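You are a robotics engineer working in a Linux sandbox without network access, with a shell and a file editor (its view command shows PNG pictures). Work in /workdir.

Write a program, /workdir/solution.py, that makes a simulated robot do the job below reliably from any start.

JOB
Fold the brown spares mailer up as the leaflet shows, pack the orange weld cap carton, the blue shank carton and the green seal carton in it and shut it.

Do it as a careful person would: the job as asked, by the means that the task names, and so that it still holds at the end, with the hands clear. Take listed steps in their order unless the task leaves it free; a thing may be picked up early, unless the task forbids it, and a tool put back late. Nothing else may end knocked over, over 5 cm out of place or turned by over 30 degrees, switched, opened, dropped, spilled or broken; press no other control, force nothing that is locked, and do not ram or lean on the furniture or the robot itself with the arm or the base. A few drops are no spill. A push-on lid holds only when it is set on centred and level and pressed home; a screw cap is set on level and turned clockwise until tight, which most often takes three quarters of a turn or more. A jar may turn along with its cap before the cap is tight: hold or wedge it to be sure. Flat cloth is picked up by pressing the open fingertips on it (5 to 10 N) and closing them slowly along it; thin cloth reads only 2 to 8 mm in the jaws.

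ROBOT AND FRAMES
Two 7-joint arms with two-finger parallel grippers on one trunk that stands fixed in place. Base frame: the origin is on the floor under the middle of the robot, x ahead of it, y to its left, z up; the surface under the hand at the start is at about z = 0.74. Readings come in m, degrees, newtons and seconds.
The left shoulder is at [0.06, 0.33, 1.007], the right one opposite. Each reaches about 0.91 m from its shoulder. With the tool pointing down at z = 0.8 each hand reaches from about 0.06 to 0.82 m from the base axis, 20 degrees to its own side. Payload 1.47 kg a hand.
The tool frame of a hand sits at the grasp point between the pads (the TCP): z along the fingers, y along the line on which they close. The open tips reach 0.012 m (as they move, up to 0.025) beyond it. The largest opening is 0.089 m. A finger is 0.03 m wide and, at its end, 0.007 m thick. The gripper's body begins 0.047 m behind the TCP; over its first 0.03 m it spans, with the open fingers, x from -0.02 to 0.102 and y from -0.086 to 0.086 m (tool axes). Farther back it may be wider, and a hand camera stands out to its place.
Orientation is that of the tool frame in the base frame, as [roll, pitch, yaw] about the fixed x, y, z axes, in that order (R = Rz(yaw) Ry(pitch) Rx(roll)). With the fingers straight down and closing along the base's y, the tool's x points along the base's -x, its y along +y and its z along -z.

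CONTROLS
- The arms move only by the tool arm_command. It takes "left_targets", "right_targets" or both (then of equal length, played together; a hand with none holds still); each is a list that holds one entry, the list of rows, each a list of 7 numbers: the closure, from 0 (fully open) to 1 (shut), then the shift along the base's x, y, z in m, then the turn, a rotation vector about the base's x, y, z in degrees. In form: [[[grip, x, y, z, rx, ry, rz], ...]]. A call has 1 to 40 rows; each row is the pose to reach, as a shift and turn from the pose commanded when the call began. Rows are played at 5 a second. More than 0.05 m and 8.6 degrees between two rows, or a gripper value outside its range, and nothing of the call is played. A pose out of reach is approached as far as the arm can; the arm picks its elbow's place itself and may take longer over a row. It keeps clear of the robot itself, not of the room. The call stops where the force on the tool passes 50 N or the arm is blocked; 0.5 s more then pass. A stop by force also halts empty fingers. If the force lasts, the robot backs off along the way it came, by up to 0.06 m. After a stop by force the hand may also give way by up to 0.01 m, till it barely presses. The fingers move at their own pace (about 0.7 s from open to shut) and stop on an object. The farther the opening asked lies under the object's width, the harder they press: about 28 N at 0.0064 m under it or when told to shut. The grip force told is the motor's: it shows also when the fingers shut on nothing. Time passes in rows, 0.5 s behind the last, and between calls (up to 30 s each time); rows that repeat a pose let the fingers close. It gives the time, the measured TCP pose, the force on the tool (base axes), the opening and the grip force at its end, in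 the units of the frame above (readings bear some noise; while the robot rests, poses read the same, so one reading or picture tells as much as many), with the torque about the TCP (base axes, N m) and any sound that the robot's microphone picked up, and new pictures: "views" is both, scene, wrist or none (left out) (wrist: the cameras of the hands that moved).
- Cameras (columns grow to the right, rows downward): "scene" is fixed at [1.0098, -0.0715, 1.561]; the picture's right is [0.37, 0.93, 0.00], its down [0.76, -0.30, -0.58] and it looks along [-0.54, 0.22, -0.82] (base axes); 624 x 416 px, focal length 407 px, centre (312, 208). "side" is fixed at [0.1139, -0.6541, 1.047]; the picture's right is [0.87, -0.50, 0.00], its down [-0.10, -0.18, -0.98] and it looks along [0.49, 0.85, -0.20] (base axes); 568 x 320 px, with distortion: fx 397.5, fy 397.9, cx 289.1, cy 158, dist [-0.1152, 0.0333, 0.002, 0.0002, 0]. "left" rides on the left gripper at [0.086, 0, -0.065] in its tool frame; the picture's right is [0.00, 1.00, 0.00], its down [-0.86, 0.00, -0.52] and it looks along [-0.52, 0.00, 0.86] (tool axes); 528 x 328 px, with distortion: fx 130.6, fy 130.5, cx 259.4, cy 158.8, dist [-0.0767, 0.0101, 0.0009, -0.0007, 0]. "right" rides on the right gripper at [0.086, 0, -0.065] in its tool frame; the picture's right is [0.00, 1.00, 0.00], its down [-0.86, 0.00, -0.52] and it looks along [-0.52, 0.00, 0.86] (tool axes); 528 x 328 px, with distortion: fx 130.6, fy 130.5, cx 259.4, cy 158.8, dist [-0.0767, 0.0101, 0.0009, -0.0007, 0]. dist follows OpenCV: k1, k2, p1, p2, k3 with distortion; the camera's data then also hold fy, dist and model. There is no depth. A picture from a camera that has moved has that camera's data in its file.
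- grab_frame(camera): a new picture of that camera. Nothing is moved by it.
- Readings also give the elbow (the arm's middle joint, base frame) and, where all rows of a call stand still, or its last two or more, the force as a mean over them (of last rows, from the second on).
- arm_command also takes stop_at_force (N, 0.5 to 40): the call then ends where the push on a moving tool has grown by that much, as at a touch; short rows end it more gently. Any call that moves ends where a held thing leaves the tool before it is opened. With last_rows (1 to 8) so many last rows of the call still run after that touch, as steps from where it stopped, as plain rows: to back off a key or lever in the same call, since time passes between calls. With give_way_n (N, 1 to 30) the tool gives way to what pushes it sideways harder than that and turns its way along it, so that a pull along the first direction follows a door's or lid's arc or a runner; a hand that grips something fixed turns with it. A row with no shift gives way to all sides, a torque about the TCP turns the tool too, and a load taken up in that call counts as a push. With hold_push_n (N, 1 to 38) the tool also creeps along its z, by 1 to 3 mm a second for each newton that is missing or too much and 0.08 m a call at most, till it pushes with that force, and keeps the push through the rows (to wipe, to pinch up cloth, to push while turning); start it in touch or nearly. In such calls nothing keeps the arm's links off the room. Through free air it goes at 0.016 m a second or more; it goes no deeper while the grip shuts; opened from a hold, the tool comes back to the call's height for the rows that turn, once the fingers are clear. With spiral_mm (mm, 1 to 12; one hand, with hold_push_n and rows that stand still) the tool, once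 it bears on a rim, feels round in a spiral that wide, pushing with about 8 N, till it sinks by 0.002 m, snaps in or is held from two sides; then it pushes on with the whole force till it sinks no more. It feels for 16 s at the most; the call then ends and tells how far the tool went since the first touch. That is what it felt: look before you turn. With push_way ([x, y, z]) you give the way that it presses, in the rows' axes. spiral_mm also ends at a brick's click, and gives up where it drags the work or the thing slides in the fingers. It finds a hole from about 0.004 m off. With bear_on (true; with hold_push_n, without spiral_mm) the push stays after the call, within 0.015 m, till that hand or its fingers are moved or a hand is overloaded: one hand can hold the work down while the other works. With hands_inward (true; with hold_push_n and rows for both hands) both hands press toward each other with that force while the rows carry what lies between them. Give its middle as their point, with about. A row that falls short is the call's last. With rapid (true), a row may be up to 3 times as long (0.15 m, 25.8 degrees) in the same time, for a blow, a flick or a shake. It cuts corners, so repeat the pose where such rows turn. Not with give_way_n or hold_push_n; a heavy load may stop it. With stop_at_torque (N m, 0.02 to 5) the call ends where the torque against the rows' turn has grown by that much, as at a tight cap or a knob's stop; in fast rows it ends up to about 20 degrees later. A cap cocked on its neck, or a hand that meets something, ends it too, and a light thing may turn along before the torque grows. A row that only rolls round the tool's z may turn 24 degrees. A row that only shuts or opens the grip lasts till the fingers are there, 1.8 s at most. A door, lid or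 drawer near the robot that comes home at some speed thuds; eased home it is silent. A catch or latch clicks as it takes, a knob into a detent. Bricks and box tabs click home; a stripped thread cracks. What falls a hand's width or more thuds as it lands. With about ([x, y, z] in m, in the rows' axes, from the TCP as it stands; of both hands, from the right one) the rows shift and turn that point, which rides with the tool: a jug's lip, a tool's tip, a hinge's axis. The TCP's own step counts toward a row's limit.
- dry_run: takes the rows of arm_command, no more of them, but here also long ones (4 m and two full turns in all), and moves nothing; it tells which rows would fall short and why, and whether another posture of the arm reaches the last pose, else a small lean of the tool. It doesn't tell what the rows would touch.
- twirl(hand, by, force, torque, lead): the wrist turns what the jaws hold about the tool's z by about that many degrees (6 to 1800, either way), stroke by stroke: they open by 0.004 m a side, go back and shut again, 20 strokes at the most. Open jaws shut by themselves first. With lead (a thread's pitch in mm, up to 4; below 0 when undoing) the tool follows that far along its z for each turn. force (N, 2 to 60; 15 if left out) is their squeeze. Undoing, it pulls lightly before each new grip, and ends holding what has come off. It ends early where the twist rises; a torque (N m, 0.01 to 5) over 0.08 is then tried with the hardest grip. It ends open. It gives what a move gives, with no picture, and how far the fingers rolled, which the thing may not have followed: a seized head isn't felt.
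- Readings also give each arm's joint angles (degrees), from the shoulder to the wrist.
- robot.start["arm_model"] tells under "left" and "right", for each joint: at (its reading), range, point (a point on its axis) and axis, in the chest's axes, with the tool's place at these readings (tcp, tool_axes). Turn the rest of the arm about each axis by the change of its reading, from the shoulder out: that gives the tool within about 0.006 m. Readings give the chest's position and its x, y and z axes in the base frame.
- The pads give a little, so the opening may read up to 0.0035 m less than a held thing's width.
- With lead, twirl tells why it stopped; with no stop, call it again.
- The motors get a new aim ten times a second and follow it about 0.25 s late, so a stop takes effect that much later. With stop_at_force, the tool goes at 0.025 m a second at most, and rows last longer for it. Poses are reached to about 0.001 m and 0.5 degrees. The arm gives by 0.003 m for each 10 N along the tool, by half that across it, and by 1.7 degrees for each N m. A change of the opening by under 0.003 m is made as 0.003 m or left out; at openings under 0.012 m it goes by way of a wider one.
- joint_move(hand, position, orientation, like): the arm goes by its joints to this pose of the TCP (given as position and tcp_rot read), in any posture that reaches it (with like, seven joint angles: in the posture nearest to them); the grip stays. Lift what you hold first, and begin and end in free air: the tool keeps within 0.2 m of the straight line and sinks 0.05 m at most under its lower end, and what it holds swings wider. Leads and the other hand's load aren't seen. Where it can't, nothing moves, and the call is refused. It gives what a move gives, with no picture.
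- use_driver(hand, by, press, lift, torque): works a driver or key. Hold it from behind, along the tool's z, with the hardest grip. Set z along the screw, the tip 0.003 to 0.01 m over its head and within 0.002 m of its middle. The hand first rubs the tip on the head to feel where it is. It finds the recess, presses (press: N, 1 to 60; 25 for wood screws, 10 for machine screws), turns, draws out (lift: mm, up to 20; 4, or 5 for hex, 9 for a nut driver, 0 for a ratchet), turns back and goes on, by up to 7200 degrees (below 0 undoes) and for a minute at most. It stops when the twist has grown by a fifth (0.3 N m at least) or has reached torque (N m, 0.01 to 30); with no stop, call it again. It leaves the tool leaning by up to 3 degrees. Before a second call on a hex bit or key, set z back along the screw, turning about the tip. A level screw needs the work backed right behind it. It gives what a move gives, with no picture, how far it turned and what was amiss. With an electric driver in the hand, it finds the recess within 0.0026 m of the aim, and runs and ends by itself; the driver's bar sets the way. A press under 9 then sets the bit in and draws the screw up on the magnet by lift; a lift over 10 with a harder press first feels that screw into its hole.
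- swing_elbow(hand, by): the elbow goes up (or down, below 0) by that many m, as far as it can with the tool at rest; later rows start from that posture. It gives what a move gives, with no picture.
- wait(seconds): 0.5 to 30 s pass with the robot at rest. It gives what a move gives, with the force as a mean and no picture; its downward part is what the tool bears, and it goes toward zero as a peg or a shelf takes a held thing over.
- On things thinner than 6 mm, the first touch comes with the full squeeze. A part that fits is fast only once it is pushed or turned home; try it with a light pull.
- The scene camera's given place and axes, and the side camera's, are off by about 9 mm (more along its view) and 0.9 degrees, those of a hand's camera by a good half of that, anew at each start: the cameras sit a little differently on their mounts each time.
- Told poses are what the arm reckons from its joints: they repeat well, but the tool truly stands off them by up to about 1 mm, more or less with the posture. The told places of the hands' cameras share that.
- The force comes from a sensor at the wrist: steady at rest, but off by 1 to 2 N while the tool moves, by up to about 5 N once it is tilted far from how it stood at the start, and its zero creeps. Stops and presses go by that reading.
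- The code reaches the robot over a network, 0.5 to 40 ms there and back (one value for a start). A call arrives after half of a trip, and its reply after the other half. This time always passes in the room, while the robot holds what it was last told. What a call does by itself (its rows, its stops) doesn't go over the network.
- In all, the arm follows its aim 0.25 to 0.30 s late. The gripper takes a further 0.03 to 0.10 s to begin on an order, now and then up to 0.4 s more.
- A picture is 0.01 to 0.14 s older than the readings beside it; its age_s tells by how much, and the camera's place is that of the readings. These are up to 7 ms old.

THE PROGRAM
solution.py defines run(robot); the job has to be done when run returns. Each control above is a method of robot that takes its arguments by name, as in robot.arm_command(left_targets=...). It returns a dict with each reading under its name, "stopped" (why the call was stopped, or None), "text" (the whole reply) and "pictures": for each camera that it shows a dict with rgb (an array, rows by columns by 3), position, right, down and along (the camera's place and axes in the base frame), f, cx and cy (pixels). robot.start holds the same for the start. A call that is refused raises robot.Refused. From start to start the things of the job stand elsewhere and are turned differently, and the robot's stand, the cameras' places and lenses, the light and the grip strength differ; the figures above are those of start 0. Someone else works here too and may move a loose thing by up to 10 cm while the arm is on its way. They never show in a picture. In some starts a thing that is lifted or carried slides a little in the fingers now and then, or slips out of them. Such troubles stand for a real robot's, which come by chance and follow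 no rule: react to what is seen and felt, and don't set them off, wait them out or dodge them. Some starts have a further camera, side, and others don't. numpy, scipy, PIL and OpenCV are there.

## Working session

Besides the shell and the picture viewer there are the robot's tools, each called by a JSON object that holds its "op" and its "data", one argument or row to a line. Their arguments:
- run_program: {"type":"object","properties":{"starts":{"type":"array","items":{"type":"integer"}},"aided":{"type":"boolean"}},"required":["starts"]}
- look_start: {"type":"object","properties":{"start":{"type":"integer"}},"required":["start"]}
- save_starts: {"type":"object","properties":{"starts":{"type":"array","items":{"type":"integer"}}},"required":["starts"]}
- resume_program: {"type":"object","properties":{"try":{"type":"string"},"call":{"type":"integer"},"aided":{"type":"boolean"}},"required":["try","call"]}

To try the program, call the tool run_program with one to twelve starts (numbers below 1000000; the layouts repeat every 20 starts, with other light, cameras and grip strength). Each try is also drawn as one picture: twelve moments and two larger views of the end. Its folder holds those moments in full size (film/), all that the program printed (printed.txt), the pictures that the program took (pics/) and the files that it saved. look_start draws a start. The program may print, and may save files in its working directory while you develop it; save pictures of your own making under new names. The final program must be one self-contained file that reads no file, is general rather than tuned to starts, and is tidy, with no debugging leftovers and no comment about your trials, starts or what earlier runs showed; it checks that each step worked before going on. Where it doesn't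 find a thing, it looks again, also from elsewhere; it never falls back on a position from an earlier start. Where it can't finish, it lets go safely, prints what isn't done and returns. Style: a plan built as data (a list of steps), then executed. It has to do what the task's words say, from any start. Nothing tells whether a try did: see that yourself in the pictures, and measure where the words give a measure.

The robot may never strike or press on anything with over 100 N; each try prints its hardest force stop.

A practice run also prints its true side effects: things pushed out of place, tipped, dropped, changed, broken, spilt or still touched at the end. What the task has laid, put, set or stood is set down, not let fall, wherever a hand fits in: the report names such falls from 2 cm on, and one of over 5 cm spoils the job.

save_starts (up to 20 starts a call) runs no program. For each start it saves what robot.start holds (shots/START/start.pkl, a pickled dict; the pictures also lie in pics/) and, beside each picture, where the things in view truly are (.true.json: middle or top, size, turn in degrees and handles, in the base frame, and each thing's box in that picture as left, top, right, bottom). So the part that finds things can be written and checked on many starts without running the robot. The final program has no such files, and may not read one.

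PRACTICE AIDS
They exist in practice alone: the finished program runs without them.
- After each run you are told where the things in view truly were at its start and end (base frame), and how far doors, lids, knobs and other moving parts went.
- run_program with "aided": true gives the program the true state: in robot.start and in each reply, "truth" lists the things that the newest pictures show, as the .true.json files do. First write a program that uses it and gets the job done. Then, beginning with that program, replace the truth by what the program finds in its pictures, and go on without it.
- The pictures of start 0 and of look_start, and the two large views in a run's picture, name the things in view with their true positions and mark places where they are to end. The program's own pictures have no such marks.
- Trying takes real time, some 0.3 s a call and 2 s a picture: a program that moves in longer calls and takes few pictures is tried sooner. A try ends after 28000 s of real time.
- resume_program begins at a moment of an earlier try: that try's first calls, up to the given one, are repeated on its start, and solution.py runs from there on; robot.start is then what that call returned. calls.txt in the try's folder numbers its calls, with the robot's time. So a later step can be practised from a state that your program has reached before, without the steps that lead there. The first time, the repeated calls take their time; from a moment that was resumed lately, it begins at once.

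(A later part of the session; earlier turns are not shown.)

View /workdir/runs/083_start35/film.png

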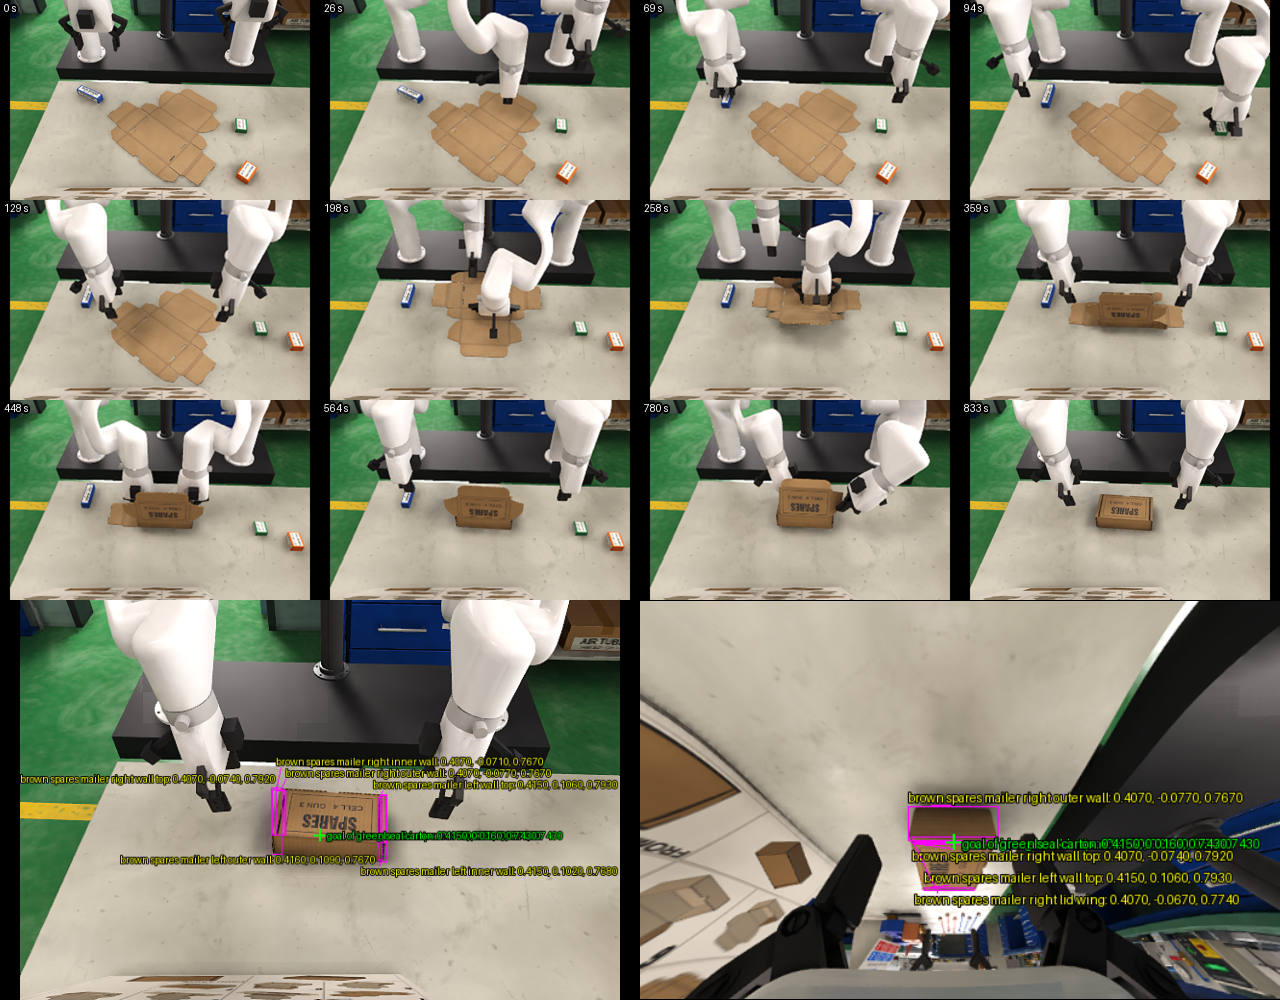

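{"op": "run_program", "data": {
  "starts": [20,22,23,24,25,27,28,31]
}}

```text
start 20: the program ran to its end; ended at 826 s after 386 calls; force stops 0; side effects: none; picture: runs/084_start20/film.png
truly, at the start (base frame, m): brown spares mailer middle [0.462, 0.14, 0.741], turned -65.0 degrees; orange weld cap carton middle [0.619, 0.367, 0.753], turned -116.0 degrees; brown spares mailer inside top [0.466, 0.142, 0.743], turned -65.0 degrees; blue shank carton middle [0.59, -0.204, 0.753], turned 149.0 degrees; green seal carton middle [0.472, 0.367, 0.75], turned -35.0 degrees; brown spares mailer left inner wall middle [0.389, 0.3, 0.741], turned to 0.0 degrees (shut 90.0, open 0.0); brown spares mailer left wall top middle [0.401, 0.274, 0.741], turned to 0.0 degrees (shut 90.0, open 0.0); brown spares mailer left outer wall middle [0.413, 0.248, 0.741], turned to -0.0 degrees (shut 90.0, open 0.0); brown spares mailer left back ear middle [0.486, 0.276, 0.741], turned to 0.0 degrees (shut 90.0, open 0.0); brown spares mailer right front ear middle [0.439, 0.004, 0.741], turned to -0.0 degrees (shut 90.0, open 0.0); brown spares mailer right wall top middle [0.524, 0.006, 0.741], turned to 0.0 degrees (shut 90.0, open 0.0); brown spares mailer right inner wall middle [0.536, -0.02, 0.741], turned to 0.0 degrees (shut 90.0, open 0.0); brown spares mailer right outer wall middle [0.512, 0.032, 0.741], turned to -0.0 degrees (shut 90.0, open 0.0); brown spares mailer left front ear middle [0.344, 0.211, 0.741], turned to -0.0 degrees (shut 90.0, open 0.0); brown spares mailer left lid wing middle [0.565, 0.297, 0.741], turned to 0.0 degrees (shut 90.0, open 0.0); brown spares mailer front wall middle [0.39, 0.107, 0.741], turned to 0.0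 degrees (shut 90.0, open 0.0)
truly, at the end (base frame, m): brown spares mailer middle [0.434, 0.022, 0.741], turned -90.0 degrees; orange weld cap carton middle [0.46, 0.054, 0.756], turned -90.0 degrees; brown spares mailer inside top [0.438, 0.022, 0.743], turned -90.0 degrees; blue shank carton middle [0.419, 0.021, 0.756], turned 90.0 degrees; green seal carton middle [0.458, -0.014, 0.753], turned -90.0 degrees; brown spares mailer left wall top middle [0.435, 0.112, 0.792], turned to 91.5 degrees (shut 90.0, open 0.0); brown spares mailer right wall top middle [0.434, -0.068, 0.792], turned to 92.5 degrees (shut 90.0, open 0.0); brown spares mailer left outer wall middle [0.435, 0.115, 0.767], turned to 89.4 degrees (shut 90.0, open 0.0); brown spares mailer right outer wall middle [0.434, -0.072, 0.767], turned to 89.4 degrees (shut 90.0, open 0.0); brown spares mailer left lid wing middle [0.434, 0.104, 0.773], turned to 88.7 degrees (shut 90.0, open 0.0); brown spares mailer right lid wing middle [0.434, -0.061, 0.773], turned to 88.7 degrees (shut 90.0, open 0.0); brown spares mailer left inner wall middle [0.434, 0.108, 0.767], turned to 87.7 degrees (shut 90.0, open 0.0); brown spares mailer right inner wall middle [0.434, -0.064, 0.767], turned to 86.7 degrees (shut 90.0, open 0.0); brown spares mailer left front ear middle [0.404, 0.112, 0.766], turned to 89.5 degrees (shut 90.0, open 0.0); brown spares mailer left back ear middle [0.464, 0.112, 0.765], turned to 89.5 degrees (shut 90.0, open 0.0); brown spares mailer right back ear middle [0.464, -0.068, 0.765], turned to 89.5 degrees (shut 90.0, open 0.0)
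truly, parts that move: brown spares mailer left inner wall turns from 90 (shut) to 0 (open) degrees: 0 at the start, 0 to 109.8 on the way, 87.7 at the end; brown spares mailer left wall top turns from 90 (shut) to 0 (open) degrees: 0 at the start, -0.1 to 98.1 on the way, 91.5 at the end; brown spares mailer left outer wall turns from 90 (shut) to 0 (open) degrees: -0 at the start, -0 to 90.6 on the way, 89.4 at the end; brown spares mailer left back ear turns from 90 (shut) to 0 (open) degrees: 0 at the start, -25.5 to 140.8 on the way, 89.5 at the end; brown spares mailer right front ear turns from 90 (shut) to 0 (open) degrees: -0 at the start, -40.6 to 147.5 on the way, 89.4 at the end; brown spares mailer right wall top turns from 90 (shut) to 0 (open) degrees: 0 at the start, -0.1 to 99.2 on the way, 92.5 at the end; brown spares mailer right inner wall turns from 90 (shut) to 0 (open) degrees: 0 at the start, 0 to 109.8 on the way, 86.7 at the end; brown spares mailer right outer wall turns from 90 (shut) to 0 (open) degrees: -0 at the start, -0 to 90.5 on the way, 89.4 at the end
Trouble: a finger met something at the orange carton
The mailer is folded, packed and shut.

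start 22: the program ran to its end; ended at 749 s after 339 calls; force stops 0; side effects: none; picture: runs/084_start22/film.png
truly, at the start (base frame, m): brown spares mailer middle [0.447, -0.069, 0.741], turned 12.0 degrees; orange weld cap carton middle [0.437, 0.29, 0.753], turned 15.0 degrees; brown spares mailer inside top [0.446, -0.065, 0.743], turned 12.0 degrees; blue shank carton middle [0.358, -0.292, 0.753], turned -35.0 degrees; green seal carton middle [0.378, 0.389, 0.75], turned -87.0 degrees; brown spares mailer front wall middle [0.463, -0.146, 0.741], turned to 0.0 degrees (shut 90.0, open 0.0); brown spares mailer left front ear middle [0.352, -0.168, 0.741], turned to -0.0 degrees (shut 90.0, open 0.0); brown spares mailer tuck flap middle [0.4, 0.158, 0.741], turned to -0.0 degrees (shut 90.0, open 0.0); brown spares mailer left outer wall middle [0.33, -0.093, 0.741], turned to -0.0 degrees (shut 90.0, open 0.0); brown spares mailer back wall middle [0.431, 0.009, 0.741], turned to -0.0 degrees (shut 90.0, open 0.0); brown spares mailer right front ear middle [0.574, -0.122, 0.741], turned to -0.0 degrees (shut 90.0, open 0.0); brown spares mailer right lid wing middle [0.513, 0.107, 0.741], turned to 0.0 degrees (shut 90.0, open 0.0); brown spares mailer right outer wall middle [0.563, -0.044, 0.741], turned to -0.0 degrees (shut 90.0, open 0.0); brown spares mailer left wall top middle [0.302, -0.099, 0.741], turned to 0.0 degrees (shut 90.0, open 0.0); brown spares mailer left back ear middle [0.32, -0.015, 0.741], turned to 0.0 degrees (shut 90.0, open 0.0); brown spares mailer right wall top middle [0.592, -0.038, 0.741], turned to 0.0 degrees (shut 90.0, open 0.0)
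truly, at the end (base frame, m): brown spares mailer middle [0.4, 0.023, 0.741], turned -90.0 degrees; orange weld cap carton middle [0.425, 0.056, 0.756], turned 90.0 degrees; brown spares mailer inside top [0.404, 0.023, 0.743], turned -90.0 degrees; blue shank carton middle [0.383, 0.022, 0.756], turned -90.0 degrees; green seal carton middle [0.423, -0.013, 0.753], turned 90.0 degrees; brown spares mailer left wall top middle [0.4, 0.113, 0.793], turned to 86.5 degrees (shut 90.0, open 0.0); brown spares mailer right wall top middle [0.4, -0.067, 0.792], turned to 92.5 degrees (shut 90.0, open 0.0); brown spares mailer left outer wall middle [0.4, 0.116, 0.767], turned to 89.4 degrees (shut 90.0, open 0.0); brown spares mailer right outer wall middle [0.4, -0.071, 0.767], turned to 89.5 degrees (shut 90.0, open 0.0); brown spares mailer left lid wing middle [0.4, 0.105, 0.773], turned to 88.7 degrees (shut 90.0, open 0.0); brown spares mailer left inner wall middle [0.4, 0.109, 0.768], turned to 92.7 degrees (shut 90.0, open 0.0); brown spares mailer right lid wing middle [0.399, -0.06, 0.773], turned to 88.7 degrees (shut 90.0, open 0.0); brown spares mailer left front ear middle [0.37, 0.113, 0.766], turned to 89.5 degrees (shut 90.0, open 0.0); brown spares mailer right inner wall middle [0.4, -0.064, 0.767], turned to 86.7 degrees (shut 90.0, open 0.0); brown spares mailer left back ear middle [0.43, 0.113, 0.765], turned to 89.5 degrees (shut 90.0, open 0.0); brown spares mailer right front ear middle [0.369, -0.067, 0.766], turned to 89.5 degrees (shut 90.0, open 0.0)
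truly, parts that move: brown spares mailer front wall turns from 90 (shut) to 0 (open) degrees: 0 at the start, 0 to 153.9 on the way, 89 at the end; brown spares mailer left front ear turns from 90 (shut) to 0 (open) degrees: -0 at the start, -55.7 to 150.1 on the way, 89.5 at the end; brown spares mailer tuck flap turns from 90 (shut) to 0 (open) degrees: -0 at the start, -0 to 136.3 on the way, 89.3 at the end; brown spares mailer left outer wall turns from 90 (shut) to 0 (open) degrees: -0 at the start, -0 to 90.6 on the way, 89.4 at the end; brown spares mailer back wall turns from 90 (shut) to 0 (open) degrees: -0 at the start, -0 to 148.7 on the way, 91.4 at the end; brown spares mailer right front ear turns from 90 (shut) to 0 (open) degrees: -0 at the start, -55.7 to 146.7 on the way, 89.5 at the end; brown spares mailer right lid wing turns from 90 (shut) to 0 (open) degrees: 0 at the start, 0 to 147.7 on the way, 88.7 at the end; brown spares mailer right outer wall turns from 90 (shut) to 0 (open) degrees: -0 at the start, -0 to 90.6 on the way, 89.5 at the end
Trouble: the green carton slipped out of the hand
The mailer is folded, packed and shut.

start 23: the program ran to its end; ended at 780 s after 350 calls; force stops 0; side effects: none; picture: runs/084_start23/film.png
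truly, at the start (base frame, m): brown spares mailer middle [0.472, -0.154, 0.741], turned 86.0 degrees; orange weld cap carton middle [0.332, 0.345, 0.753], turned 154.0 degrees; brown spares mailer inside top [0.468, -0.154, 0.743], turned 86.0 degrees; blue shank carton middle [0.346, -0.324, 0.753], turned -52.0 degrees; green seal carton middle [0.347, 0.097, 0.75], turned -91.0 degrees; brown spares mailer right inner wall middle [0.486, 0.022, 0.741], turned to 0.0 degrees (shut 90.0, open 0.0); brown spares mailer right wall top middle [0.484, -0.007, 0.741], turned to 0.0 degrees (shut 90.0, open 0.0); brown spares mailer left back ear middle [0.386, -0.261, 0.741], turned to 0.0 degrees (shut 90.0, open 0.0); brown spares mailer right back ear middle [0.403, -0.035, 0.741], turned to 0.0 degrees (shut 90.0, open 0.0); brown spares mailer right outer wall middle [0.482, -0.035, 0.741], turned to -0.0 degrees (shut 90.0, open 0.0); brown spares mailer left lid wing middle [0.306, -0.242, 0.741], turned to 0.0 degrees (shut 90.0, open 0.0); brown spares mailer left outer wall middle [0.463, -0.273, 0.741], turned to -0.0 degrees (shut 90.0, open 0.0); brown spares mailer left wall top middle [0.461, -0.301, 0.741], turned to 0.0 degrees (shut 90.0, open 0.0); brown spares mailer left inner wall middle [0.459, -0.33, 0.741], turned to 0.0 degrees (shut 90.0, open 0.0); brown spares mailer back wall middle [0.393, -0.148, 0.741], turned to -0.0 degrees (shut 90.0, open 0.0); brown spares mailer right lid wing middle [0.322, -0.042, 0.741], turned to 0.0 degrees (shut 90.0, open 0.0)
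truly, at the end (base frame, m): brown spares mailer middle [0.405, 0.024, 0.741], turned -92.0 degrees; orange weld cap carton middle [0.432, 0.058, 0.756], turned -92.0 degrees; brown spares mailer inside top [0.409, 0.023, 0.743], turned -92.0 degrees; blue shank carton middle [0.389, 0.024, 0.756], turned -92.0 degrees; green seal carton middle [0.428, -0.012, 0.753], turned -92.0 degrees; brown spares mailer left wall top middle [0.408, 0.114, 0.793], turned to 90.2 degrees (shut 90.0, open 0.0); brown spares mailer right wall top middle [0.402, -0.067, 0.792], turned to 92.5 degrees (shut 90.0, open 0.0); brown spares mailer left outer wall middle [0.408, 0.117, 0.767], turned to 89.4 degrees (shut 90.0, open 0.0); brown spares mailer right outer wall middle [0.401, -0.07, 0.767], turned to 89.4 degrees (shut 90.0, open 0.0); brown spares mailer left lid wing middle [0.407, 0.106, 0.772], turned to 88.7 degrees (shut 90.0, open 0.0); brown spares mailer right lid wing middle [0.401, -0.059, 0.772], turned to 88.7 degrees (shut 90.0, open 0.0); brown spares mailer left inner wall middle [0.408, 0.11, 0.767], turned to 89.0 degrees (shut 90.0, open 0.0); brown spares mailer right inner wall middle [0.402, -0.063, 0.767], turned to 86.7 degrees (shut 90.0, open 0.0); brown spares mailer left front ear middle [0.377, 0.115, 0.766], turned to 89.4 degrees (shut 90.0, open 0.0); brown spares mailer right back ear middle [0.432, -0.067, 0.765], turned to 89.5 degrees (shut 90.0, open 0.0); brown spares mailer left back ear middle [0.438, 0.113, 0.765], turned to 89.5 degrees (shut 90.0, open 0.0)
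truly, parts that move: brown spares mailer right inner wall turns from 90 (shut) to 0 (open) degrees: 0 at the start, 0 to 109.2 on the way, 86.7 at the end; brown spares mailer right wall top turns from 90 (shut) to 0 (open) degrees: 0 at the start, -0.1 to 99.2 on the way, 92.5 at the end; brown spares mailer left back ear turns from 90 (shut) to 0 (open) degrees: 0 at the start, -26.5 to 142.7 on the way, 89.5 at the end; brown spares mailer right back ear turns from 90 (shut) to 0 (open) degrees: 0 at the start, -26.5 to 140.8 on the way, 89.5 at the end; brown spares mailer right outer wall turns from 90 (shut) to 0 (open) degrees: -0 at the start, -0 to 90.6 on the way, 89.4 at the end; brown spares mailer left lid wing turns from 90 (shut) to 0 (open) degrees: 0 at the start, -0.2 to 148.7 on the way, 88.7 at the end; brown spares mailer left outer wall turns from 90 (shut) to 0 (open) degrees: -0 at the start, -0 to 90.6 on the way, 89.4 at the end; brown spares mailer left wall top turns from 90 (shut) to 0 (open) degrees: 0 at the start, -0.2 to 92.7 on the way, 90.2 at the end
The mailer is folded, packed and shut.

start 24: the program ran to its end; ended at 1397 s after 798 calls; force stops 6, the hardest at 59 N; side effects: none; picture: runs/084_start24/film.png
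truly, at the start (base frame, m): brown spares mailer middle [0.456, 0.075, 0.741], turned 136.0 degrees; orange weld cap carton middle [0.544, 0.428, 0.753], turned 152.0 degrees; brown spares mailer inside top [0.453, 0.072, 0.743], turned 136.0 degrees; blue shank carton middle [0.385, -0.25, 0.753], turned -87.0 degrees; green seal carton middle [0.381, 0.364, 0.75], turned 30.0 degrees; brown spares mailer left back ear middle [0.483, -0.06, 0.741], turned to 0.0 degrees (shut 90.0, open 0.0); brown spares mailer left lid wing middle [0.417, -0.109, 0.741], turned to 0.0 degrees (shut 90.0, open 0.0); brown spares mailer left outer wall middle [0.541, -0.008, 0.741], turned to -0.0 degrees (shut 90.0, open 0.0); brown spares mailer back wall middle [0.401, 0.018, 0.741], turned to -0.0 degrees (shut 90.0, open 0.0); brown spares mailer left wall top middle [0.562, -0.029, 0.741], turned to 0.0 degrees (shut 90.0, open 0.0); brown spares mailer lid middle [0.346, -0.038, 0.741], turned to -0.0 degrees (shut 90.0, open 0.0); brown spares mailer left inner wall middle [0.582, -0.048, 0.741], turned to 0.0 degrees (shut 90.0, open 0.0); brown spares mailer tuck flap middle [0.294, -0.09, 0.741], turned to -0.0 degrees (shut 90.0, open 0.0); brown spares mailer left front ear middle [0.592, 0.051, 0.741], turned to -0.0 degrees (shut 90.0, open 0.0); brown spares mailer right front ear middle [0.43, 0.21, 0.741], turned to -0.0 degrees (shut 90.0, open 0.0); brown spares mailer right inner wall middle [0.33, 0.198, 0.741], turned to 0.0 degrees (shut 90.0, open 0.0)
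truly, at the end (base frame, m): brown spares mailer middle [0.405, 0.022, 0.741], turned -92.0 degrees; orange weld cap carton middle [0.43, 0.054, 0.756], turned -93.0 degrees; brown spares mailer inside top [0.409, 0.022, 0.743], turned -92.0 degrees; blue shank carton middle [0.389, 0.022, 0.756], turned -92.0 degrees; green seal carton middle [0.429, -0.018, 0.753], turned -91.0 degrees; brown spares mailer left wall top middle [0.407, 0.112, 0.793], turned to 86.6 degrees (shut 90.0, open 0.0); brown spares mailer right wall top middle [0.402, -0.068, 0.792], turned to 92.5 degrees (shut 90.0, open 0.0); brown spares mailer left outer wall middle [0.407, 0.115, 0.767], turned to 89.4 degrees (shut 90.0, open 0.0); brown spares mailer right outer wall middle [0.402, -0.072, 0.767], turned to 89.4 degrees (shut 90.0, open 0.0); brown spares mailer left lid wing middle [0.407, 0.104, 0.772], turned to 88.7 degrees (shut 90.0, open 0.0); brown spares mailer left inner wall middle [0.407, 0.108, 0.768], turned to 92.6 degrees (shut 90.0, open 0.0); brown spares mailer left front ear middle [0.376, 0.113, 0.766], turned to 89.5 degrees (shut 90.0, open 0.0); brown spares mailer right lid wing middle [0.402, -0.059, 0.772], turned to 92.2 degrees (shut 90.0, open 0.0); brown spares mailer right inner wall middle [0.402, -0.065, 0.767], turned to 86.7 degrees (shut 90.0, open 0.0); brown spares mailer right back ear middle [0.432, -0.069, 0.765], turned to 89.5 degrees (shut 90.0, open 0.0); brown spares mailer left back ear middle [0.437, 0.111, 0.765], turned to 89.5 degrees (shut 90.0, open 0.0)
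truly, parts that move: brown spares mailer left back ear turns from 90 (shut) to 0 (open) degrees: 0 at the start, -27.8 to 141.6 on the way, 89.5 at the end; brown spares mailer left lid wing turns from 90 (shut) to 0 (open) degrees: 0 at the start, -0.1 to 150.2 on the way, 88.7 at the end; brown spares mailer left outer wall turns from 90 (shut) to 0 (open) degrees: -0 at the start, -0 to 90.7 on the way, 89.4 at the end; brown spares mailer back wall turns from 90 (shut) to 0 (open) degrees: -0 at the start, -0 to 148.3 on the way, 91.4 at the end; brown spares mailer left wall top turns from 90 (shut) to 0 (open) degrees: 0 at the start, -0.2 to 88.9 on the way, 86.6 at the end; brown spares mailer lid turns from 90 (shut) to 0 (open) degrees: -0 at the start, -3.3 to 90.5 on the way, 90.4 at the end; brown spares mailer left inner wall turns from 90 (shut) to 0 (open) degrees: 0 at the start, 0 to 110.1 on the way, 92.6 at the end; brown spares mailer tuck flap turns from 90 (shut) to 0 (open) degrees: -0 at the start, -0 to 136.7 on the way, 89.1 at the end
Trouble: a finger met something at the blue carton
Trouble: a finger met something at the blue carton
Trouble: a finger met something at the blue carton
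Trouble: stopped in row 3 (right hand): the force on the tool passed its limit at 50 N (the readings are from after the stop); the commanded pose is now the measured one
Trouble: a finger met something at the blue carton
Trouble: a finger met something at the blue carton
Trouble: stopped in row 3 (right hand): the force on the tool passed its limit at 55 N (the readings are from after the stop); the commanded pose is now the measured one
Trouble: stopped in row 3 (right hand): the force on the tool passed its limit at 50 N (the readings are from after the stop); the commanded pose is now the measured one
Trouble: a finger met something at the blue carton
Trouble: a finger met something at the blue carton
Trouble: stopped in row 3 (right hand): the force on the tool passed its limit at 59 N (the readings are from after the stop); the commanded pose is now the measured one
Trouble: a finger met something at the blue carton
Trouble: a finger met something at the blue carton
Trouble: a finger met something at the blue carton
Trouble: the blank does not come to the table's edge
Trouble: a finger met something at the blue carton
Trouble: a finger met something at the blue carton
Trouble: a finger met something at the blue carton
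Trouble: stopped in row 3 (right hand): the force on the tool passed its limit at 59 N (the readings are from after the stop); the commanded pose is now the measured one
Trouble: a finger met something at the blue carton
Trouble: a finger met something at the blue carton
Trouble: a finger met something at the blue carton
Trouble: stopped in row 3 (right hand): the force on the tool passed its limit at 52 N (the readings are from after the stop); the commanded pose is now the measured one
Trouble: a finger met something at the blue carton
Trouble: a finger met something at the blue carton
Trouble: a finger met something at the blue carton
Trouble: a finger met something at the blue carton
Trouble: a finger met something at the blue carton
Trouble: a finger met something at the blue carton
Trouble: the blank does not come to the table's edge
Trouble: a finger met something at the blue carton
Trouble: a finger met something at the blue carton
Trouble: a finger met something at the blue carton
The mailer is folded, packed and shut.

start 25: the program ran to its end; ended at 737 s after 324 calls; force stops 0; side effects: none; picture: runs/084_start25/film.png
truly, at the start (base frame, m): brown spares mailer middle [0.615, -0.033, 0.741], turned 107.0 degrees; orange weld cap carton middle [0.584, 0.335, 0.753], turned -104.0 degrees; brown spares mailer inside top [0.611, -0.035, 0.743], turned 107.0 degrees; blue shank carton middle [0.459, -0.318, 0.753], turned 129.0 degrees; green seal carton middle [0.45, 0.229, 0.75], turned -144.0 degrees; brown spares mailer left lid wing middle [0.491, -0.175, 0.741], turned to 0.0 degrees (shut 90.0, open 0.0); brown spares mailer tuck flap middle [0.393, -0.1, 0.741], turned to -0.0 degrees (shut 90.0, open 0.0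); brown spares mailer lid middle [0.464, -0.079, 0.741], turned to -0.0 degrees (shut 90.0, open 0.0); brown spares mailer left back ear middle [0.572, -0.164, 0.741], turned to 0.0 degrees (shut 90.0, open 0.0); brown spares mailer back wall middle [0.538, -0.056, 0.741], turned to -0.0 degrees (shut 90.0, open 0.0); brown spares mailer right lid wing middle [0.434, 0.017, 0.741], turned to 0.0 degrees (shut 90.0, open 0.0); brown spares mailer left outer wall middle [0.649, -0.148, 0.741], turned to -0.0 degrees (shut 90.0, open 0.0); brown spares mailer left wall top middle [0.657, -0.175, 0.741], turned to 0.0 degrees (shut 90.0, open 0.0); brown spares mailer right back ear middle [0.507, 0.053, 0.741], turned to 0.0 degrees (shut 90.0, open 0.0); brown spares mailer left inner wall middle [0.665, -0.202, 0.741], turned to 0.0 degrees (shut 90.0, open 0.0); brown spares mailer right inner wall middle [0.564, 0.135, 0.741], turned to 0.0 degrees (shut 90.0, open 0.0)
truly, at the end (base frame, m): brown spares mailer middle [0.481, 0.019, 0.741], turned -89.0 degrees; orange weld cap carton middle [0.501, 0.051, 0.756], turned 91.0 degrees; brown spares mailer inside top [0.485, 0.019, 0.743], turned -89.0 degrees; blue shank carton middle [0.466, 0.016, 0.756], turned 91.0 degrees; green seal carton middle [0.504, -0.017, 0.753], turned -89.0 degrees; brown spares mailer right wall top middle [0.482, -0.071, 0.792], turned to 92.5 degrees (shut 90.0, open 0.0); brown spares mailer left wall top middle [0.48, 0.109, 0.793], turned to 88.4 degrees (shut 90.0, open 0.0); brown spares mailer right outer wall middle [0.482, -0.074, 0.767], turned to 89.5 degrees (shut 90.0, open 0.0); brown spares mailer left outer wall middle [0.48, 0.113, 0.767], turned to 89.4 degrees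 (shut 90.0, open 0.0); brown spares mailer right lid wing middle [0.48, -0.063, 0.775], turned to 88.6 degrees (shut 90.0, open 0.0); brown spares mailer left lid wing middle [0.479, 0.101, 0.775], turned to 88.6 degrees (shut 90.0, open 0.0); brown spares mailer right inner wall middle [0.481, -0.067, 0.767], turned to 86.7 degrees (shut 90.0, open 0.0); brown spares mailer left inner wall middle [0.48, 0.105, 0.768], turned to 90.8 degrees (shut 90.0, open 0.0); brown spares mailer right front ear middle [0.451, -0.071, 0.766], turned to 89.5 degrees (shut 90.0, open 0.0); brown spares mailer left front ear middle [0.449, 0.109, 0.766], turned to 89.4 degrees (shut 90.0, open 0.0); brown spares mailer left back ear middle [0.51, 0.109, 0.765], turned to 89.5 degrees (shut 90.0, open 0.0)
truly, parts that move: brown spares mailer left lid wing turns from 90 (shut) to 0 (open) degrees: 0 at the start, -0.4 to 151.2 on the way, 88.6 at the end; brown spares mailer tuck flap turns from 90 (shut) to 0 (open) degrees: -0 at the start, -0 to 134.3 on the way, 91.4 at the end; brown spares mailer lid turns from 90 (shut) to 0 (open) degrees: -0 at the start, -2.5 to 88.2 on the way, 88.1 at the end; brown spares mailer left back ear turns from 90 (shut) to 0 (open) degrees: 0 at the start, -26 to 141.1 on the way, 89.5 at the end; brown spares mailer back wall turns from 90 (shut) to 0 (open) degrees: -0 at the start, -0 to 147.4 on the way, 91.4 at the end; brown spares mailer right lid wing turns from 90 (shut) to 0 (open) degrees: 0 at the start, 0 to 148.4 on the way, 88.6 at the end; brown spares mailer left outer wall turns from 90 (shut) to 0 (open) degrees: -0 at the start, -0 to 90.6 on the way, 89.4 at the end; brown spares mailer left wall top turns from 90 (shut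) to 0 (open) degrees: 0 at the start, -0.1 to 91 on the way, 88.4 at the end
The mailer is folded, packed and shut.

start 27: the program ran to its end; ended at 785 s after 350 calls; force stops 0; side effects: none; picture: runs/084_start27/film.png
truly, at the start (base frame, m): brown spares mailer middle [0.42, -0.09, 0.741], turned -15.0 degrees; orange weld cap carton middle [0.441, 0.254, 0.753], turned -138.0 degrees; brown spares mailer inside top [0.421, -0.086, 0.743], turned -15.0 degrees; blue shank carton middle [0.303, -0.371, 0.753], turned -129.0 degrees; green seal carton middle [0.298, 0.343, 0.75], turned 10.0 degrees; brown spares mailer right front ear middle [0.508, -0.195, 0.741], turned to -0.0 degrees (shut 90.0, open 0.0); brown spares mailer front wall middle [0.399, -0.166, 0.741], turned to 0.0 degrees (shut 90.0, open 0.0); brown spares mailer right outer wall middle [0.534, -0.121, 0.741], turned to -0.0 degrees (shut 90.0, open 0.0); brown spares mailer right wall top middle [0.562, -0.129, 0.741], turned to 0.0 degrees (shut 90.0, open 0.0); brown spares mailer right inner wall middle [0.589, -0.137, 0.741], turned to 0.0 degrees (shut 90.0, open 0.0); brown spares mailer left front ear middle [0.29, -0.135, 0.741], turned to -0.0 degrees (shut 90.0, open 0.0); brown spares mailer right back ear middle [0.55, -0.044, 0.741], turned to 0.0 degrees (shut 90.0, open 0.0); brown spares mailer back wall middle [0.441, -0.013, 0.741], turned to -0.0 degrees (shut 90.0, open 0.0); brown spares mailer left lid wing middle [0.365, 0.09, 0.741], turned to 0.0 degrees (shut 90.0, open 0.0); brown spares mailer left outer wall middle [0.305, -0.058, 0.741], turned to -0.0 degrees (shut 90.0, open 0.0); brown spares mailer tuck flap middle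 [0.482, 0.134, 0.741], turned to -0.0 degrees (shut 90.0, open 0.0)
truly, at the end (base frame, m): brown spares mailer middle [0.405, 0.026, 0.741], turned -92.0 degrees; orange weld cap carton middle [0.431, 0.059, 0.756], turned -91.0 degrees; brown spares mailer inside top [0.409, 0.026, 0.743], turned -92.0 degrees; blue shank carton middle [0.389, 0.027, 0.756], turned 89.0 degrees; green seal carton middle [0.43, -0.01, 0.753], turned 89.0 degrees; brown spares mailer right wall top middle [0.402, -0.064, 0.792], turned to 92.5 degrees (shut 90.0, open 0.0); brown spares mailer left wall top middle [0.408, 0.116, 0.793], turned to 86.4 degrees (shut 90.0, open 0.0); brown spares mailer right outer wall middle [0.402, -0.068, 0.767], turned to 89.5 degrees (shut 90.0, open 0.0); brown spares mailer left outer wall middle [0.408, 0.119, 0.767], turned to 89.4 degrees (shut 90.0, open 0.0); brown spares mailer right lid wing middle [0.402, -0.056, 0.772], turned to 88.7 degrees (shut 90.0, open 0.0); brown spares mailer left lid wing middle [0.407, 0.108, 0.772], turned to 89.5 degrees (shut 90.0, open 0.0); brown spares mailer right inner wall middle [0.402, -0.06, 0.767], turned to 86.7 degrees (shut 90.0, open 0.0); brown spares mailer left inner wall middle [0.407, 0.112, 0.768], turned to 92.8 degrees (shut 90.0, open 0.0); brown spares mailer right back ear middle [0.432, -0.065, 0.765], turned to 89.5 degrees (shut 90.0, open 0.0); brown spares mailer left front ear middle [0.377, 0.117, 0.766], turned to 89.5 degrees (shut 90.0, open 0.0); brown spares mailer right front ear middle [0.371, -0.063, 0.766], turned to 89.5 degrees (shut 90.0, open 0.0)
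truly, parts that move: brown spares mailer right front ear turns from 90 (shut) to 0 (open) degrees: -0 at the start, -46.7 to 146.6 on the way, 89.5 at the end; brown spares mailer front wall turns from 90 (shut) to 0 (open) degrees: 0 at the start, 0 to 151.4 on the way, 89.1 at the end; brown spares mailer right outer wall turns from 90 (shut) to 0 (open) degrees: -0 at the start, -0 to 90.6 on the way, 89.5 at the end; brown spares mailer right wall top turns from 90 (shut) to 0 (open) degrees: 0 at the start, -0.1 to 99.2 on the way, 92.5 at the end; brown spares mailer right inner wall turns from 90 (shut) to 0 (open) degrees: 0 at the start, 0 to 109.1 on the way, 86.7 at the end; brown spares mailer left front ear turns from 90 (shut) to 0 (open) degrees: -0 at the start, -46.7 to 145.7 on the way, 89.5 at the end; brown spares mailer right back ear turns from 90 (shut) to 0 (open) degrees: 0 at the start, -27.8 to 142.3 on the way, 89.5 at the end; brown spares mailer back wall turns from 90 (shut) to 0 (open) degrees: -0 at the start, -0 to 148 on the way, 91.3 at the end
The mailer is folded, packed and shut.

start 28: the program ran to its end; ended at 822 s after 387 calls; force stops 0; side effects: none; picture: runs/084_start28/film.png
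truly, at the start (base frame, m): brown spares mailer middle [0.339, 0.031, 0.741], turned -106.0 degrees; orange weld cap carton middle [0.26, 0.4, 0.753], turned 61.0 degrees; brown spares mailer inside top [0.343, 0.03, 0.743], turned -106.0 degrees; blue shank carton middle [0.33, -0.254, 0.753], turned 153.0 degrees; green seal carton middle [0.405, 0.382, 0.75], turned 154.0 degrees; brown spares mailer lid middle [0.49, -0.013, 0.741], turned to -0.0 degrees (shut 90.0, open 0.0); brown spares mailer back wall middle [0.415, 0.009, 0.741], turned to -0.0 degrees (shut 90.0, open 0.0); brown spares mailer right lid wing middle [0.463, -0.11, 0.741], turned to 0.0 degrees (shut 90.0, open 0.0); brown spares mailer tuck flap middle [0.561, -0.034, 0.741], turned to -0.0 degrees (shut 90.0, open 0.0); brown spares mailer right back ear middle [0.382, -0.1, 0.741], turned to 0.0 degrees (shut 90.0, open 0.0); brown spares mailer left lid wing middle [0.519, 0.083, 0.741], turned to 0.0 degrees (shut 90.0, open 0.0); brown spares mailer left back ear middle [0.446, 0.118, 0.741], turned to 0.0 degrees (shut 90.0, open 0.0); blue hose coupler middle [0.275, 0.69, 0.748], turned 0.0 degrees; blue hose coupler middle [0.24, 0.61, 0.748], turned 0.0 degrees; brown spares mailer right outer wall middle [0.306, -0.083, 0.741], turned to -0.0 degrees (shut 90.0, open 0.0); blue hose coupler middle [0.31, 0.61, 0.748], turned 0.0 degrees
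truly, at the end (base frame, m): brown spares mailer middle [0.408, 0.029, 0.741], turned -92.0 degrees; orange weld cap carton middle [0.435, 0.061, 0.756], turned -92.0 degrees; brown spares mailer inside top [0.412, 0.028, 0.743], turned -92.0 degrees; blue shank carton middle [0.394, 0.028, 0.756], turned 88.0 degrees; green seal carton middle [0.433, -0.009, 0.753], turned 89.0 degrees; brown spares mailer left wall top middle [0.411, 0.119, 0.792], turned to 91.2 degrees (shut 90.0, open 0.0); brown spares mailer right wall top middle [0.406, -0.062, 0.792], turned to 92.5 degrees (shut 90.0, open 0.0); brown spares mailer left outer wall middle [0.411, 0.122, 0.767], turned to 89.4 degrees (shut 90.0, open 0.0); brown spares mailer right outer wall middle [0.406, -0.065, 0.767], turned to 89.5 degrees (shut 90.0, open 0.0); brown spares mailer left lid wing middle [0.411, 0.111, 0.773], turned to 88.7 degrees (shut 90.0, open 0.0); brown spares mailer left inner wall middle [0.411, 0.115, 0.767], turned to 88.0 degrees (shut 90.0, open 0.0); brown spares mailer right lid wing middle [0.405, -0.054, 0.773], turned to 88.7 degrees (shut 90.0, open 0.0); brown spares mailer right inner wall middle [0.406, -0.058, 0.767], turned to 86.7 degrees (shut 90.0, open 0.0); brown spares mailer lid middle [0.409, 0.028, 0.791], turned to 90.1 degrees (shut 90.0, open 0.0); brown spares mailer tuck flap middle [0.357, 0.03, 0.768], turned to 89.5 degrees (shut 90.0, open 0.0); brown spares mailer front wall middle [0.354, 0.03, 0.767], turned to 89.0 degrees (shut 90.0, open 0.0)
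truly, parts that move: brown spares mailer lid turns from 90 (shut) to 0 (open) degrees: -0 at the start, -3 to 90.1 on the way, 90.1 at the end; brown spares mailer back wall turns from 90 (shut) to 0 (open) degrees: -0 at the start, -0 to 146.9 on the way, 91.4 at the end; brown spares mailer right lid wing turns from 90 (shut) to 0 (open) degrees: 0 at the start, 0 to 150 on the way, 88.7 at the end; brown spares mailer tuck flap turns from 90 (shut) to 0 (open) degrees: -0 at the start, -0.6 to 136.1 on the way, 89.5 at the end; brown spares mailer right back ear turns from 90 (shut) to 0 (open) degrees: 0 at the start, -24.6 to 140.7 on the way, 89.5 at the end; brown spares mailer left lid wing turns from 90 (shut) to 0 (open) degrees: 0 at the start, 0 to 147.2 on the way, 88.7 at the end; brown spares mailer left back ear turns from 90 (shut) to 0 (open) degrees: 0 at the start, -24.6 to 141.6 on the way, 89.5 at the end; brown spares mailer right outer wall turns from 90 (shut) to 0 (open) degrees: -0 at the start, -0 to 90.6 on the way, 89.5 at the end
Trouble: the blue carton slipped out of the hand
Trouble: the green carton slipped out of the hand
Trouble: the green carton slipped out of the hand
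The mailer is folded, packed and shut.

start 31: the program ran to its end; ended at 815 s after 381 calls; force stops 0; side effects: none; picture: runs/084_start31/film.png
truly, at the start (base frame, m): brown spares mailer middle [0.445, 0.05, 0.741], turned -99.0 degrees; orange weld cap carton middle [0.409, 0.374, 0.753], turned 71.0 degrees; brown spares mailer inside top [0.449, 0.05, 0.743], turned -99.0 degrees; blue shank carton middle [0.387, -0.355, 0.753], turned 2.0 degrees; green seal carton middle [0.615, 0.353, 0.75], turned -17.0 degrees; brown spares mailer left inner wall middle [0.473, 0.224, 0.741], turned to 0.0 degrees (shut 90.0, open 0.0); brown spares mailer left wall top middle [0.468, 0.196, 0.741], turned to 0.0 degrees (shut 90.0, open 0.0); brown spares mailer left front ear middle [0.386, 0.174, 0.741], turned to -0.0 degrees (shut 90.0, open 0.0); brown spares mailer left outer wall middle [0.464, 0.168, 0.741], turned to -0.0 degrees (shut 90.0, open 0.0); brown spares mailer right inner wall middle [0.418, -0.124, 0.741], turned to 0.0 degrees (shut 90.0, open 0.0); brown spares mailer right wall top middle [0.422, -0.096, 0.741], turned to 0.0 degrees (shut 90.0, open 0.0); brown spares mailer right outer wall middle [0.427, -0.067, 0.741], turned to -0.0 degrees (shut 90.0, open 0.0); brown spares mailer right back ear middle [0.505, -0.074, 0.741], turned to 0.0 degrees (shut 90.0, open 0.0); brown spares mailer left back ear middle [0.54, 0.15, 0.741], turned to 0.0 degrees (shut 90.0, open 0.0); brown spares mailer right front ear middle [0.35, -0.049, 0.741], turned to -0.0 degrees (shut 90.0, open 0.0); brown spares mailer right lid wing middle [0.586, -0.074, 0.741], turned to 0.0 degrees (shut 90.0, open 0.0)
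truly, at the end (base frame, m): brown spares mailer middle [0.404, 0.024, 0.741], turned -92.0 degrees; orange weld cap carton middle [0.429, 0.056, 0.756], turned -93.0 degrees; brown spares mailer inside top [0.408, 0.024, 0.743], turned -92.0 degrees; blue shank carton middle [0.389, 0.023, 0.756], turned -92.0 degrees; green seal carton middle [0.426, -0.011, 0.753], turned 88.0 degrees; brown spares mailer right wall top middle [0.401, -0.066, 0.792], turned to 92.5 degrees (shut 90.0, open 0.0); brown spares mailer left wall top middle [0.407, 0.114, 0.792], turned to 91.5 degrees (shut 90.0, open 0.0); brown spares mailer right outer wall middle [0.401, -0.069, 0.767], turned to 89.5 degrees (shut 90.0, open 0.0); brown spares mailer left outer wall middle [0.407, 0.118, 0.767], turned to 89.4 degrees (shut 90.0, open 0.0); brown spares mailer right lid wing middle [0.4, -0.058, 0.774], turned to 88.6 degrees (shut 90.0, open 0.0); brown spares mailer left lid wing middle [0.406, 0.107, 0.774], turned to 88.6 degrees (shut 90.0, open 0.0); brown spares mailer right inner wall middle [0.401, -0.062, 0.767], turned to 86.7 degrees (shut 90.0, open 0.0); brown spares mailer left inner wall middle [0.407, 0.11, 0.767], turned to 87.7 degrees (shut 90.0, open 0.0); brown spares mailer left front ear middle [0.376, 0.115, 0.766], turned to 89.4 degrees (shut 90.0, open 0.0); brown spares mailer right back ear middle [0.431, -0.067, 0.765], turned to 89.5 degrees (shut 90.0, open 0.0); brown spares mailer right front ear middle [0.37, -0.065, 0.766], turned to 89.5 degrees (shut 90.0, open 0.0)
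truly, parts that move: brown spares mailer left inner wall turns from 90 (shut) to 0 (open) degrees: 0 at the start, 0 to 109.7 on the way, 87.7 at the end; brown spares mailer left wall top turns from 90 (shut) to 0 (open) degrees: 0 at the start, -0.2 to 98.3 on the way, 91.5 at the end; brown spares mailer left front ear turns from 90 (shut) to 0 (open) degrees: -0 at the start, -46.9 to 146.1 on the way, 89.4 at the end; brown spares mailer left outer wall turns from 90 (shut) to 0 (open) degrees: -0 at the start, -0 to 90.5 on the way, 89.4 at the end; brown spares mailer right inner wall turns from 90 (shut) to 0 (open) degrees: 0 at the start, 0 to 109.9 on the way, 86.7 at the end; brown spares mailer right wall top turns from 90 (shut) to 0 (open) degrees: 0 at the start, -0.1 to 99.1 on the way, 92.5 at the end; brown spares mailer right outer wall turns from 90 (shut) to 0 (open) degrees: -0 at the start, -0 to 90.6 on the way, 89.5 at the end; brown spares mailer right back ear turns from 90 (shut) to 0 (open) degrees: 0 at the start, -26.7 to 142 on the way, 89.5 at the end
Trouble: the green carton slipped out of the hand
Trouble: the orange carton slipped out of the hand
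The mailer is folded, packed and shut.
```

View /workdir/runs/084_start24/film.png

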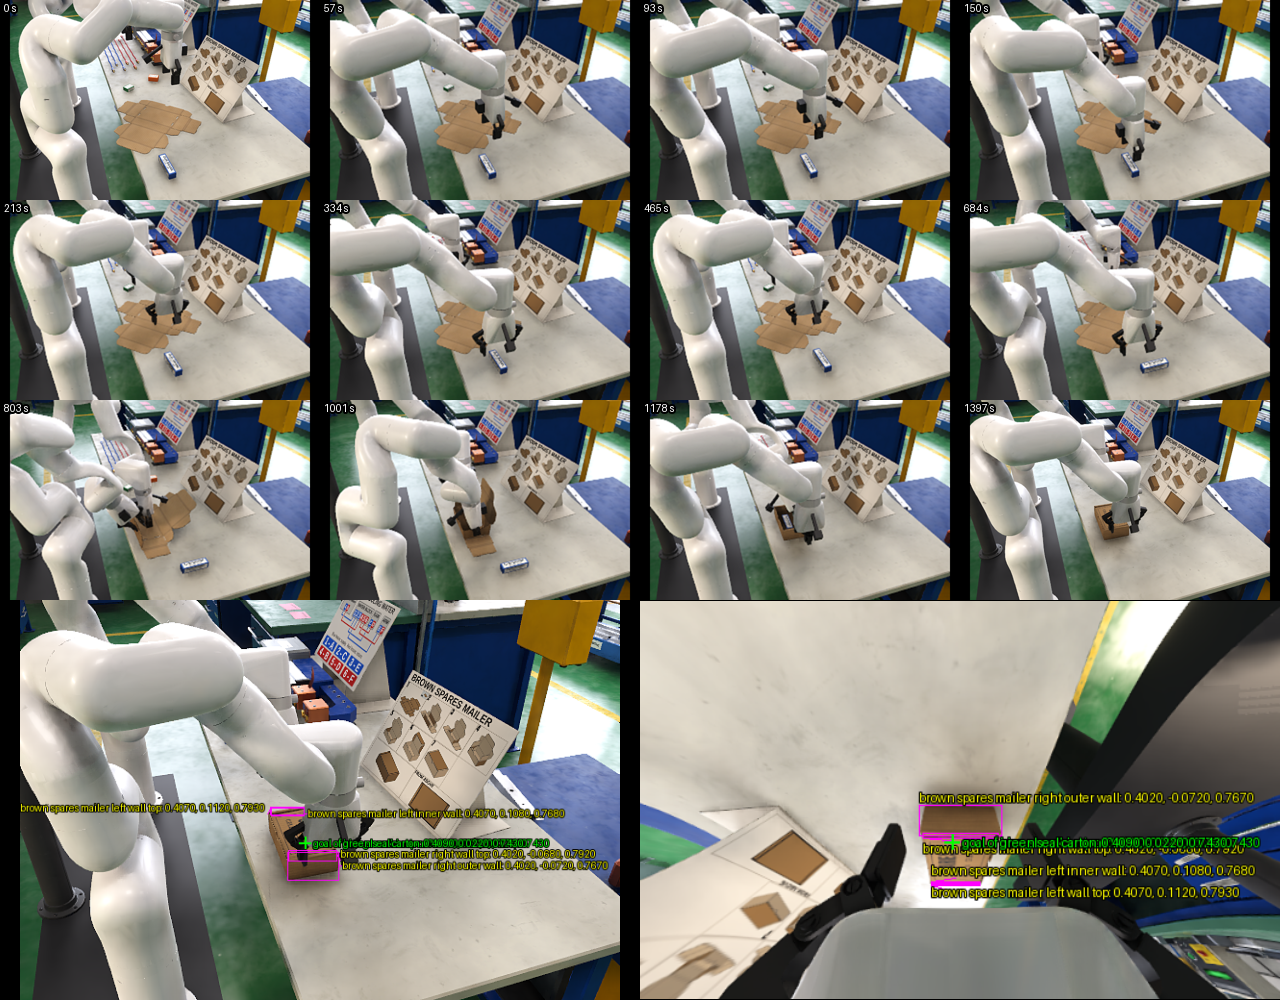

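```bash
cd /workdir
sed -n 1,75p runs/084_start24/calls.txt | cut -c1-220; ls runs/084_start24/pics | head -80 | tr '\n' ' '
```

```text
1 5.5 s joint_move
2 11.0 s joint_move
3 14.4 s arm_command
4 14.4 s grab_frame
5 14.5 s grab_frame
6 17.9 s arm_command
7 17.9 s grab_frame
8 18.0 s grab_frame
9 25.6 s arm_command
10 25.6 s grab_frame
11 29.5 s arm_command
12 34.2 s arm_command
13 34.3 s grab_frame
14 34.4 s grab_frame
15 37.8 s arm_command
16 37.8 s grab_frame
17 37.9 s grab_frame
18 42.1 s arm_command
19 42.1 s grab_frame
20 42.2 s grab_frame
21 45.8 s arm_command
22 45.8 s grab_frame
23 45.9 s grab_frame
24 49.8 s arm_command
25 49.9 s grab_frame
26 49.9 s grab_frame
27 52.7 s arm_command
28 52.7 s grab_frame
29 52.8 s grab_frame
30 56.8 s arm_command
31 56.8 s grab_frame
32 58.9 s arm_command
33 58.9 s grab_frame
34 60.3 s arm_command
35 61.2 s arm_command
36 62.3 s arm_command
37 64.1 s arm_command
38 68.1 s arm_command
39 68.1 s grab_frame
40 68.2 s grab_frame
41 70.7 s arm_command
42 70.7 s grab_frame
43 70.8 s grab_frame
44 74.8 s arm_command
45 74.8 s grab_frame
46 76.9 s arm_command
47 76.9 s grab_frame
48 78.2 s arm_command
49 79.2 s arm_command
50 80.3 s arm_command
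51 82.1 s arm_command
52 86.1 s arm_command
53 86.1 s grab_frame
54 86.2 s grab_frame
55 89.0 s arm_command
56 89.0 s grab_frame
57 89.1 s grab_frame
58 93.2 s arm_command
59 93.2 s grab_frame
60 95.3 s arm_command
61 95.3 s grab_frame
62 96.6 s arm_command
63 97.5 s arm_command
64 98.7 s arm_command
65 100.6 s arm_command
66 104.6 s arm_command
67 104.6 s grab_frame
68 104.7 s grab_frame
69 107.4 s arm_command
70 107.4 s grab_frame
71 107.5 s grab_frame
72 111.7 s arm_command
73 111.7 s grab_frame
74 113.8 s arm_command
75 113.8 s grab_frame
000_left.json 000_left.png 000_right.json 000_right.png 000_scene.json 000_scene.png 000_side.json 000_side.png 006_left.json 006_left.png 007_right.json 007_right.png 010_left.json 010_left.png 011_right.json 011_right.png 014_right.json 014_right.png 018_left.json 018_left.png 019_right.json 019_right.png 021_left.json 021_left.png 022_right.json 022_right.png 025_left.json 025_left.png 026_right.json 026_right.png 028_left.json 028_left.png 029_right.json 029_right.png 032_left.json 032_left.png 033_right.json 033_right.png 035_left.json 035_left.png 036_right.json 036_right.png 039_right.json 039_right.png 041_right.json 041_right.png 049_left.json 049_left.png 050_right.json 050_right.png 052_left.json 052_left.png 053_right.json 053_right.png 056_right.json 056_right.png 058_right.json 058_right.png 066_left.json 066_left.png 067_right.json 067_right.png 069_left.json 069_left.png 070_right.json 070_right.png 073_right.json 073_right.png 075_right.json 075_right.png 083_left.json 083_left.png 084_right.json 084_right.png 086_left.json 086_left.png 087_right.json 087_right.png 090_right.json 090_right.png 
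```

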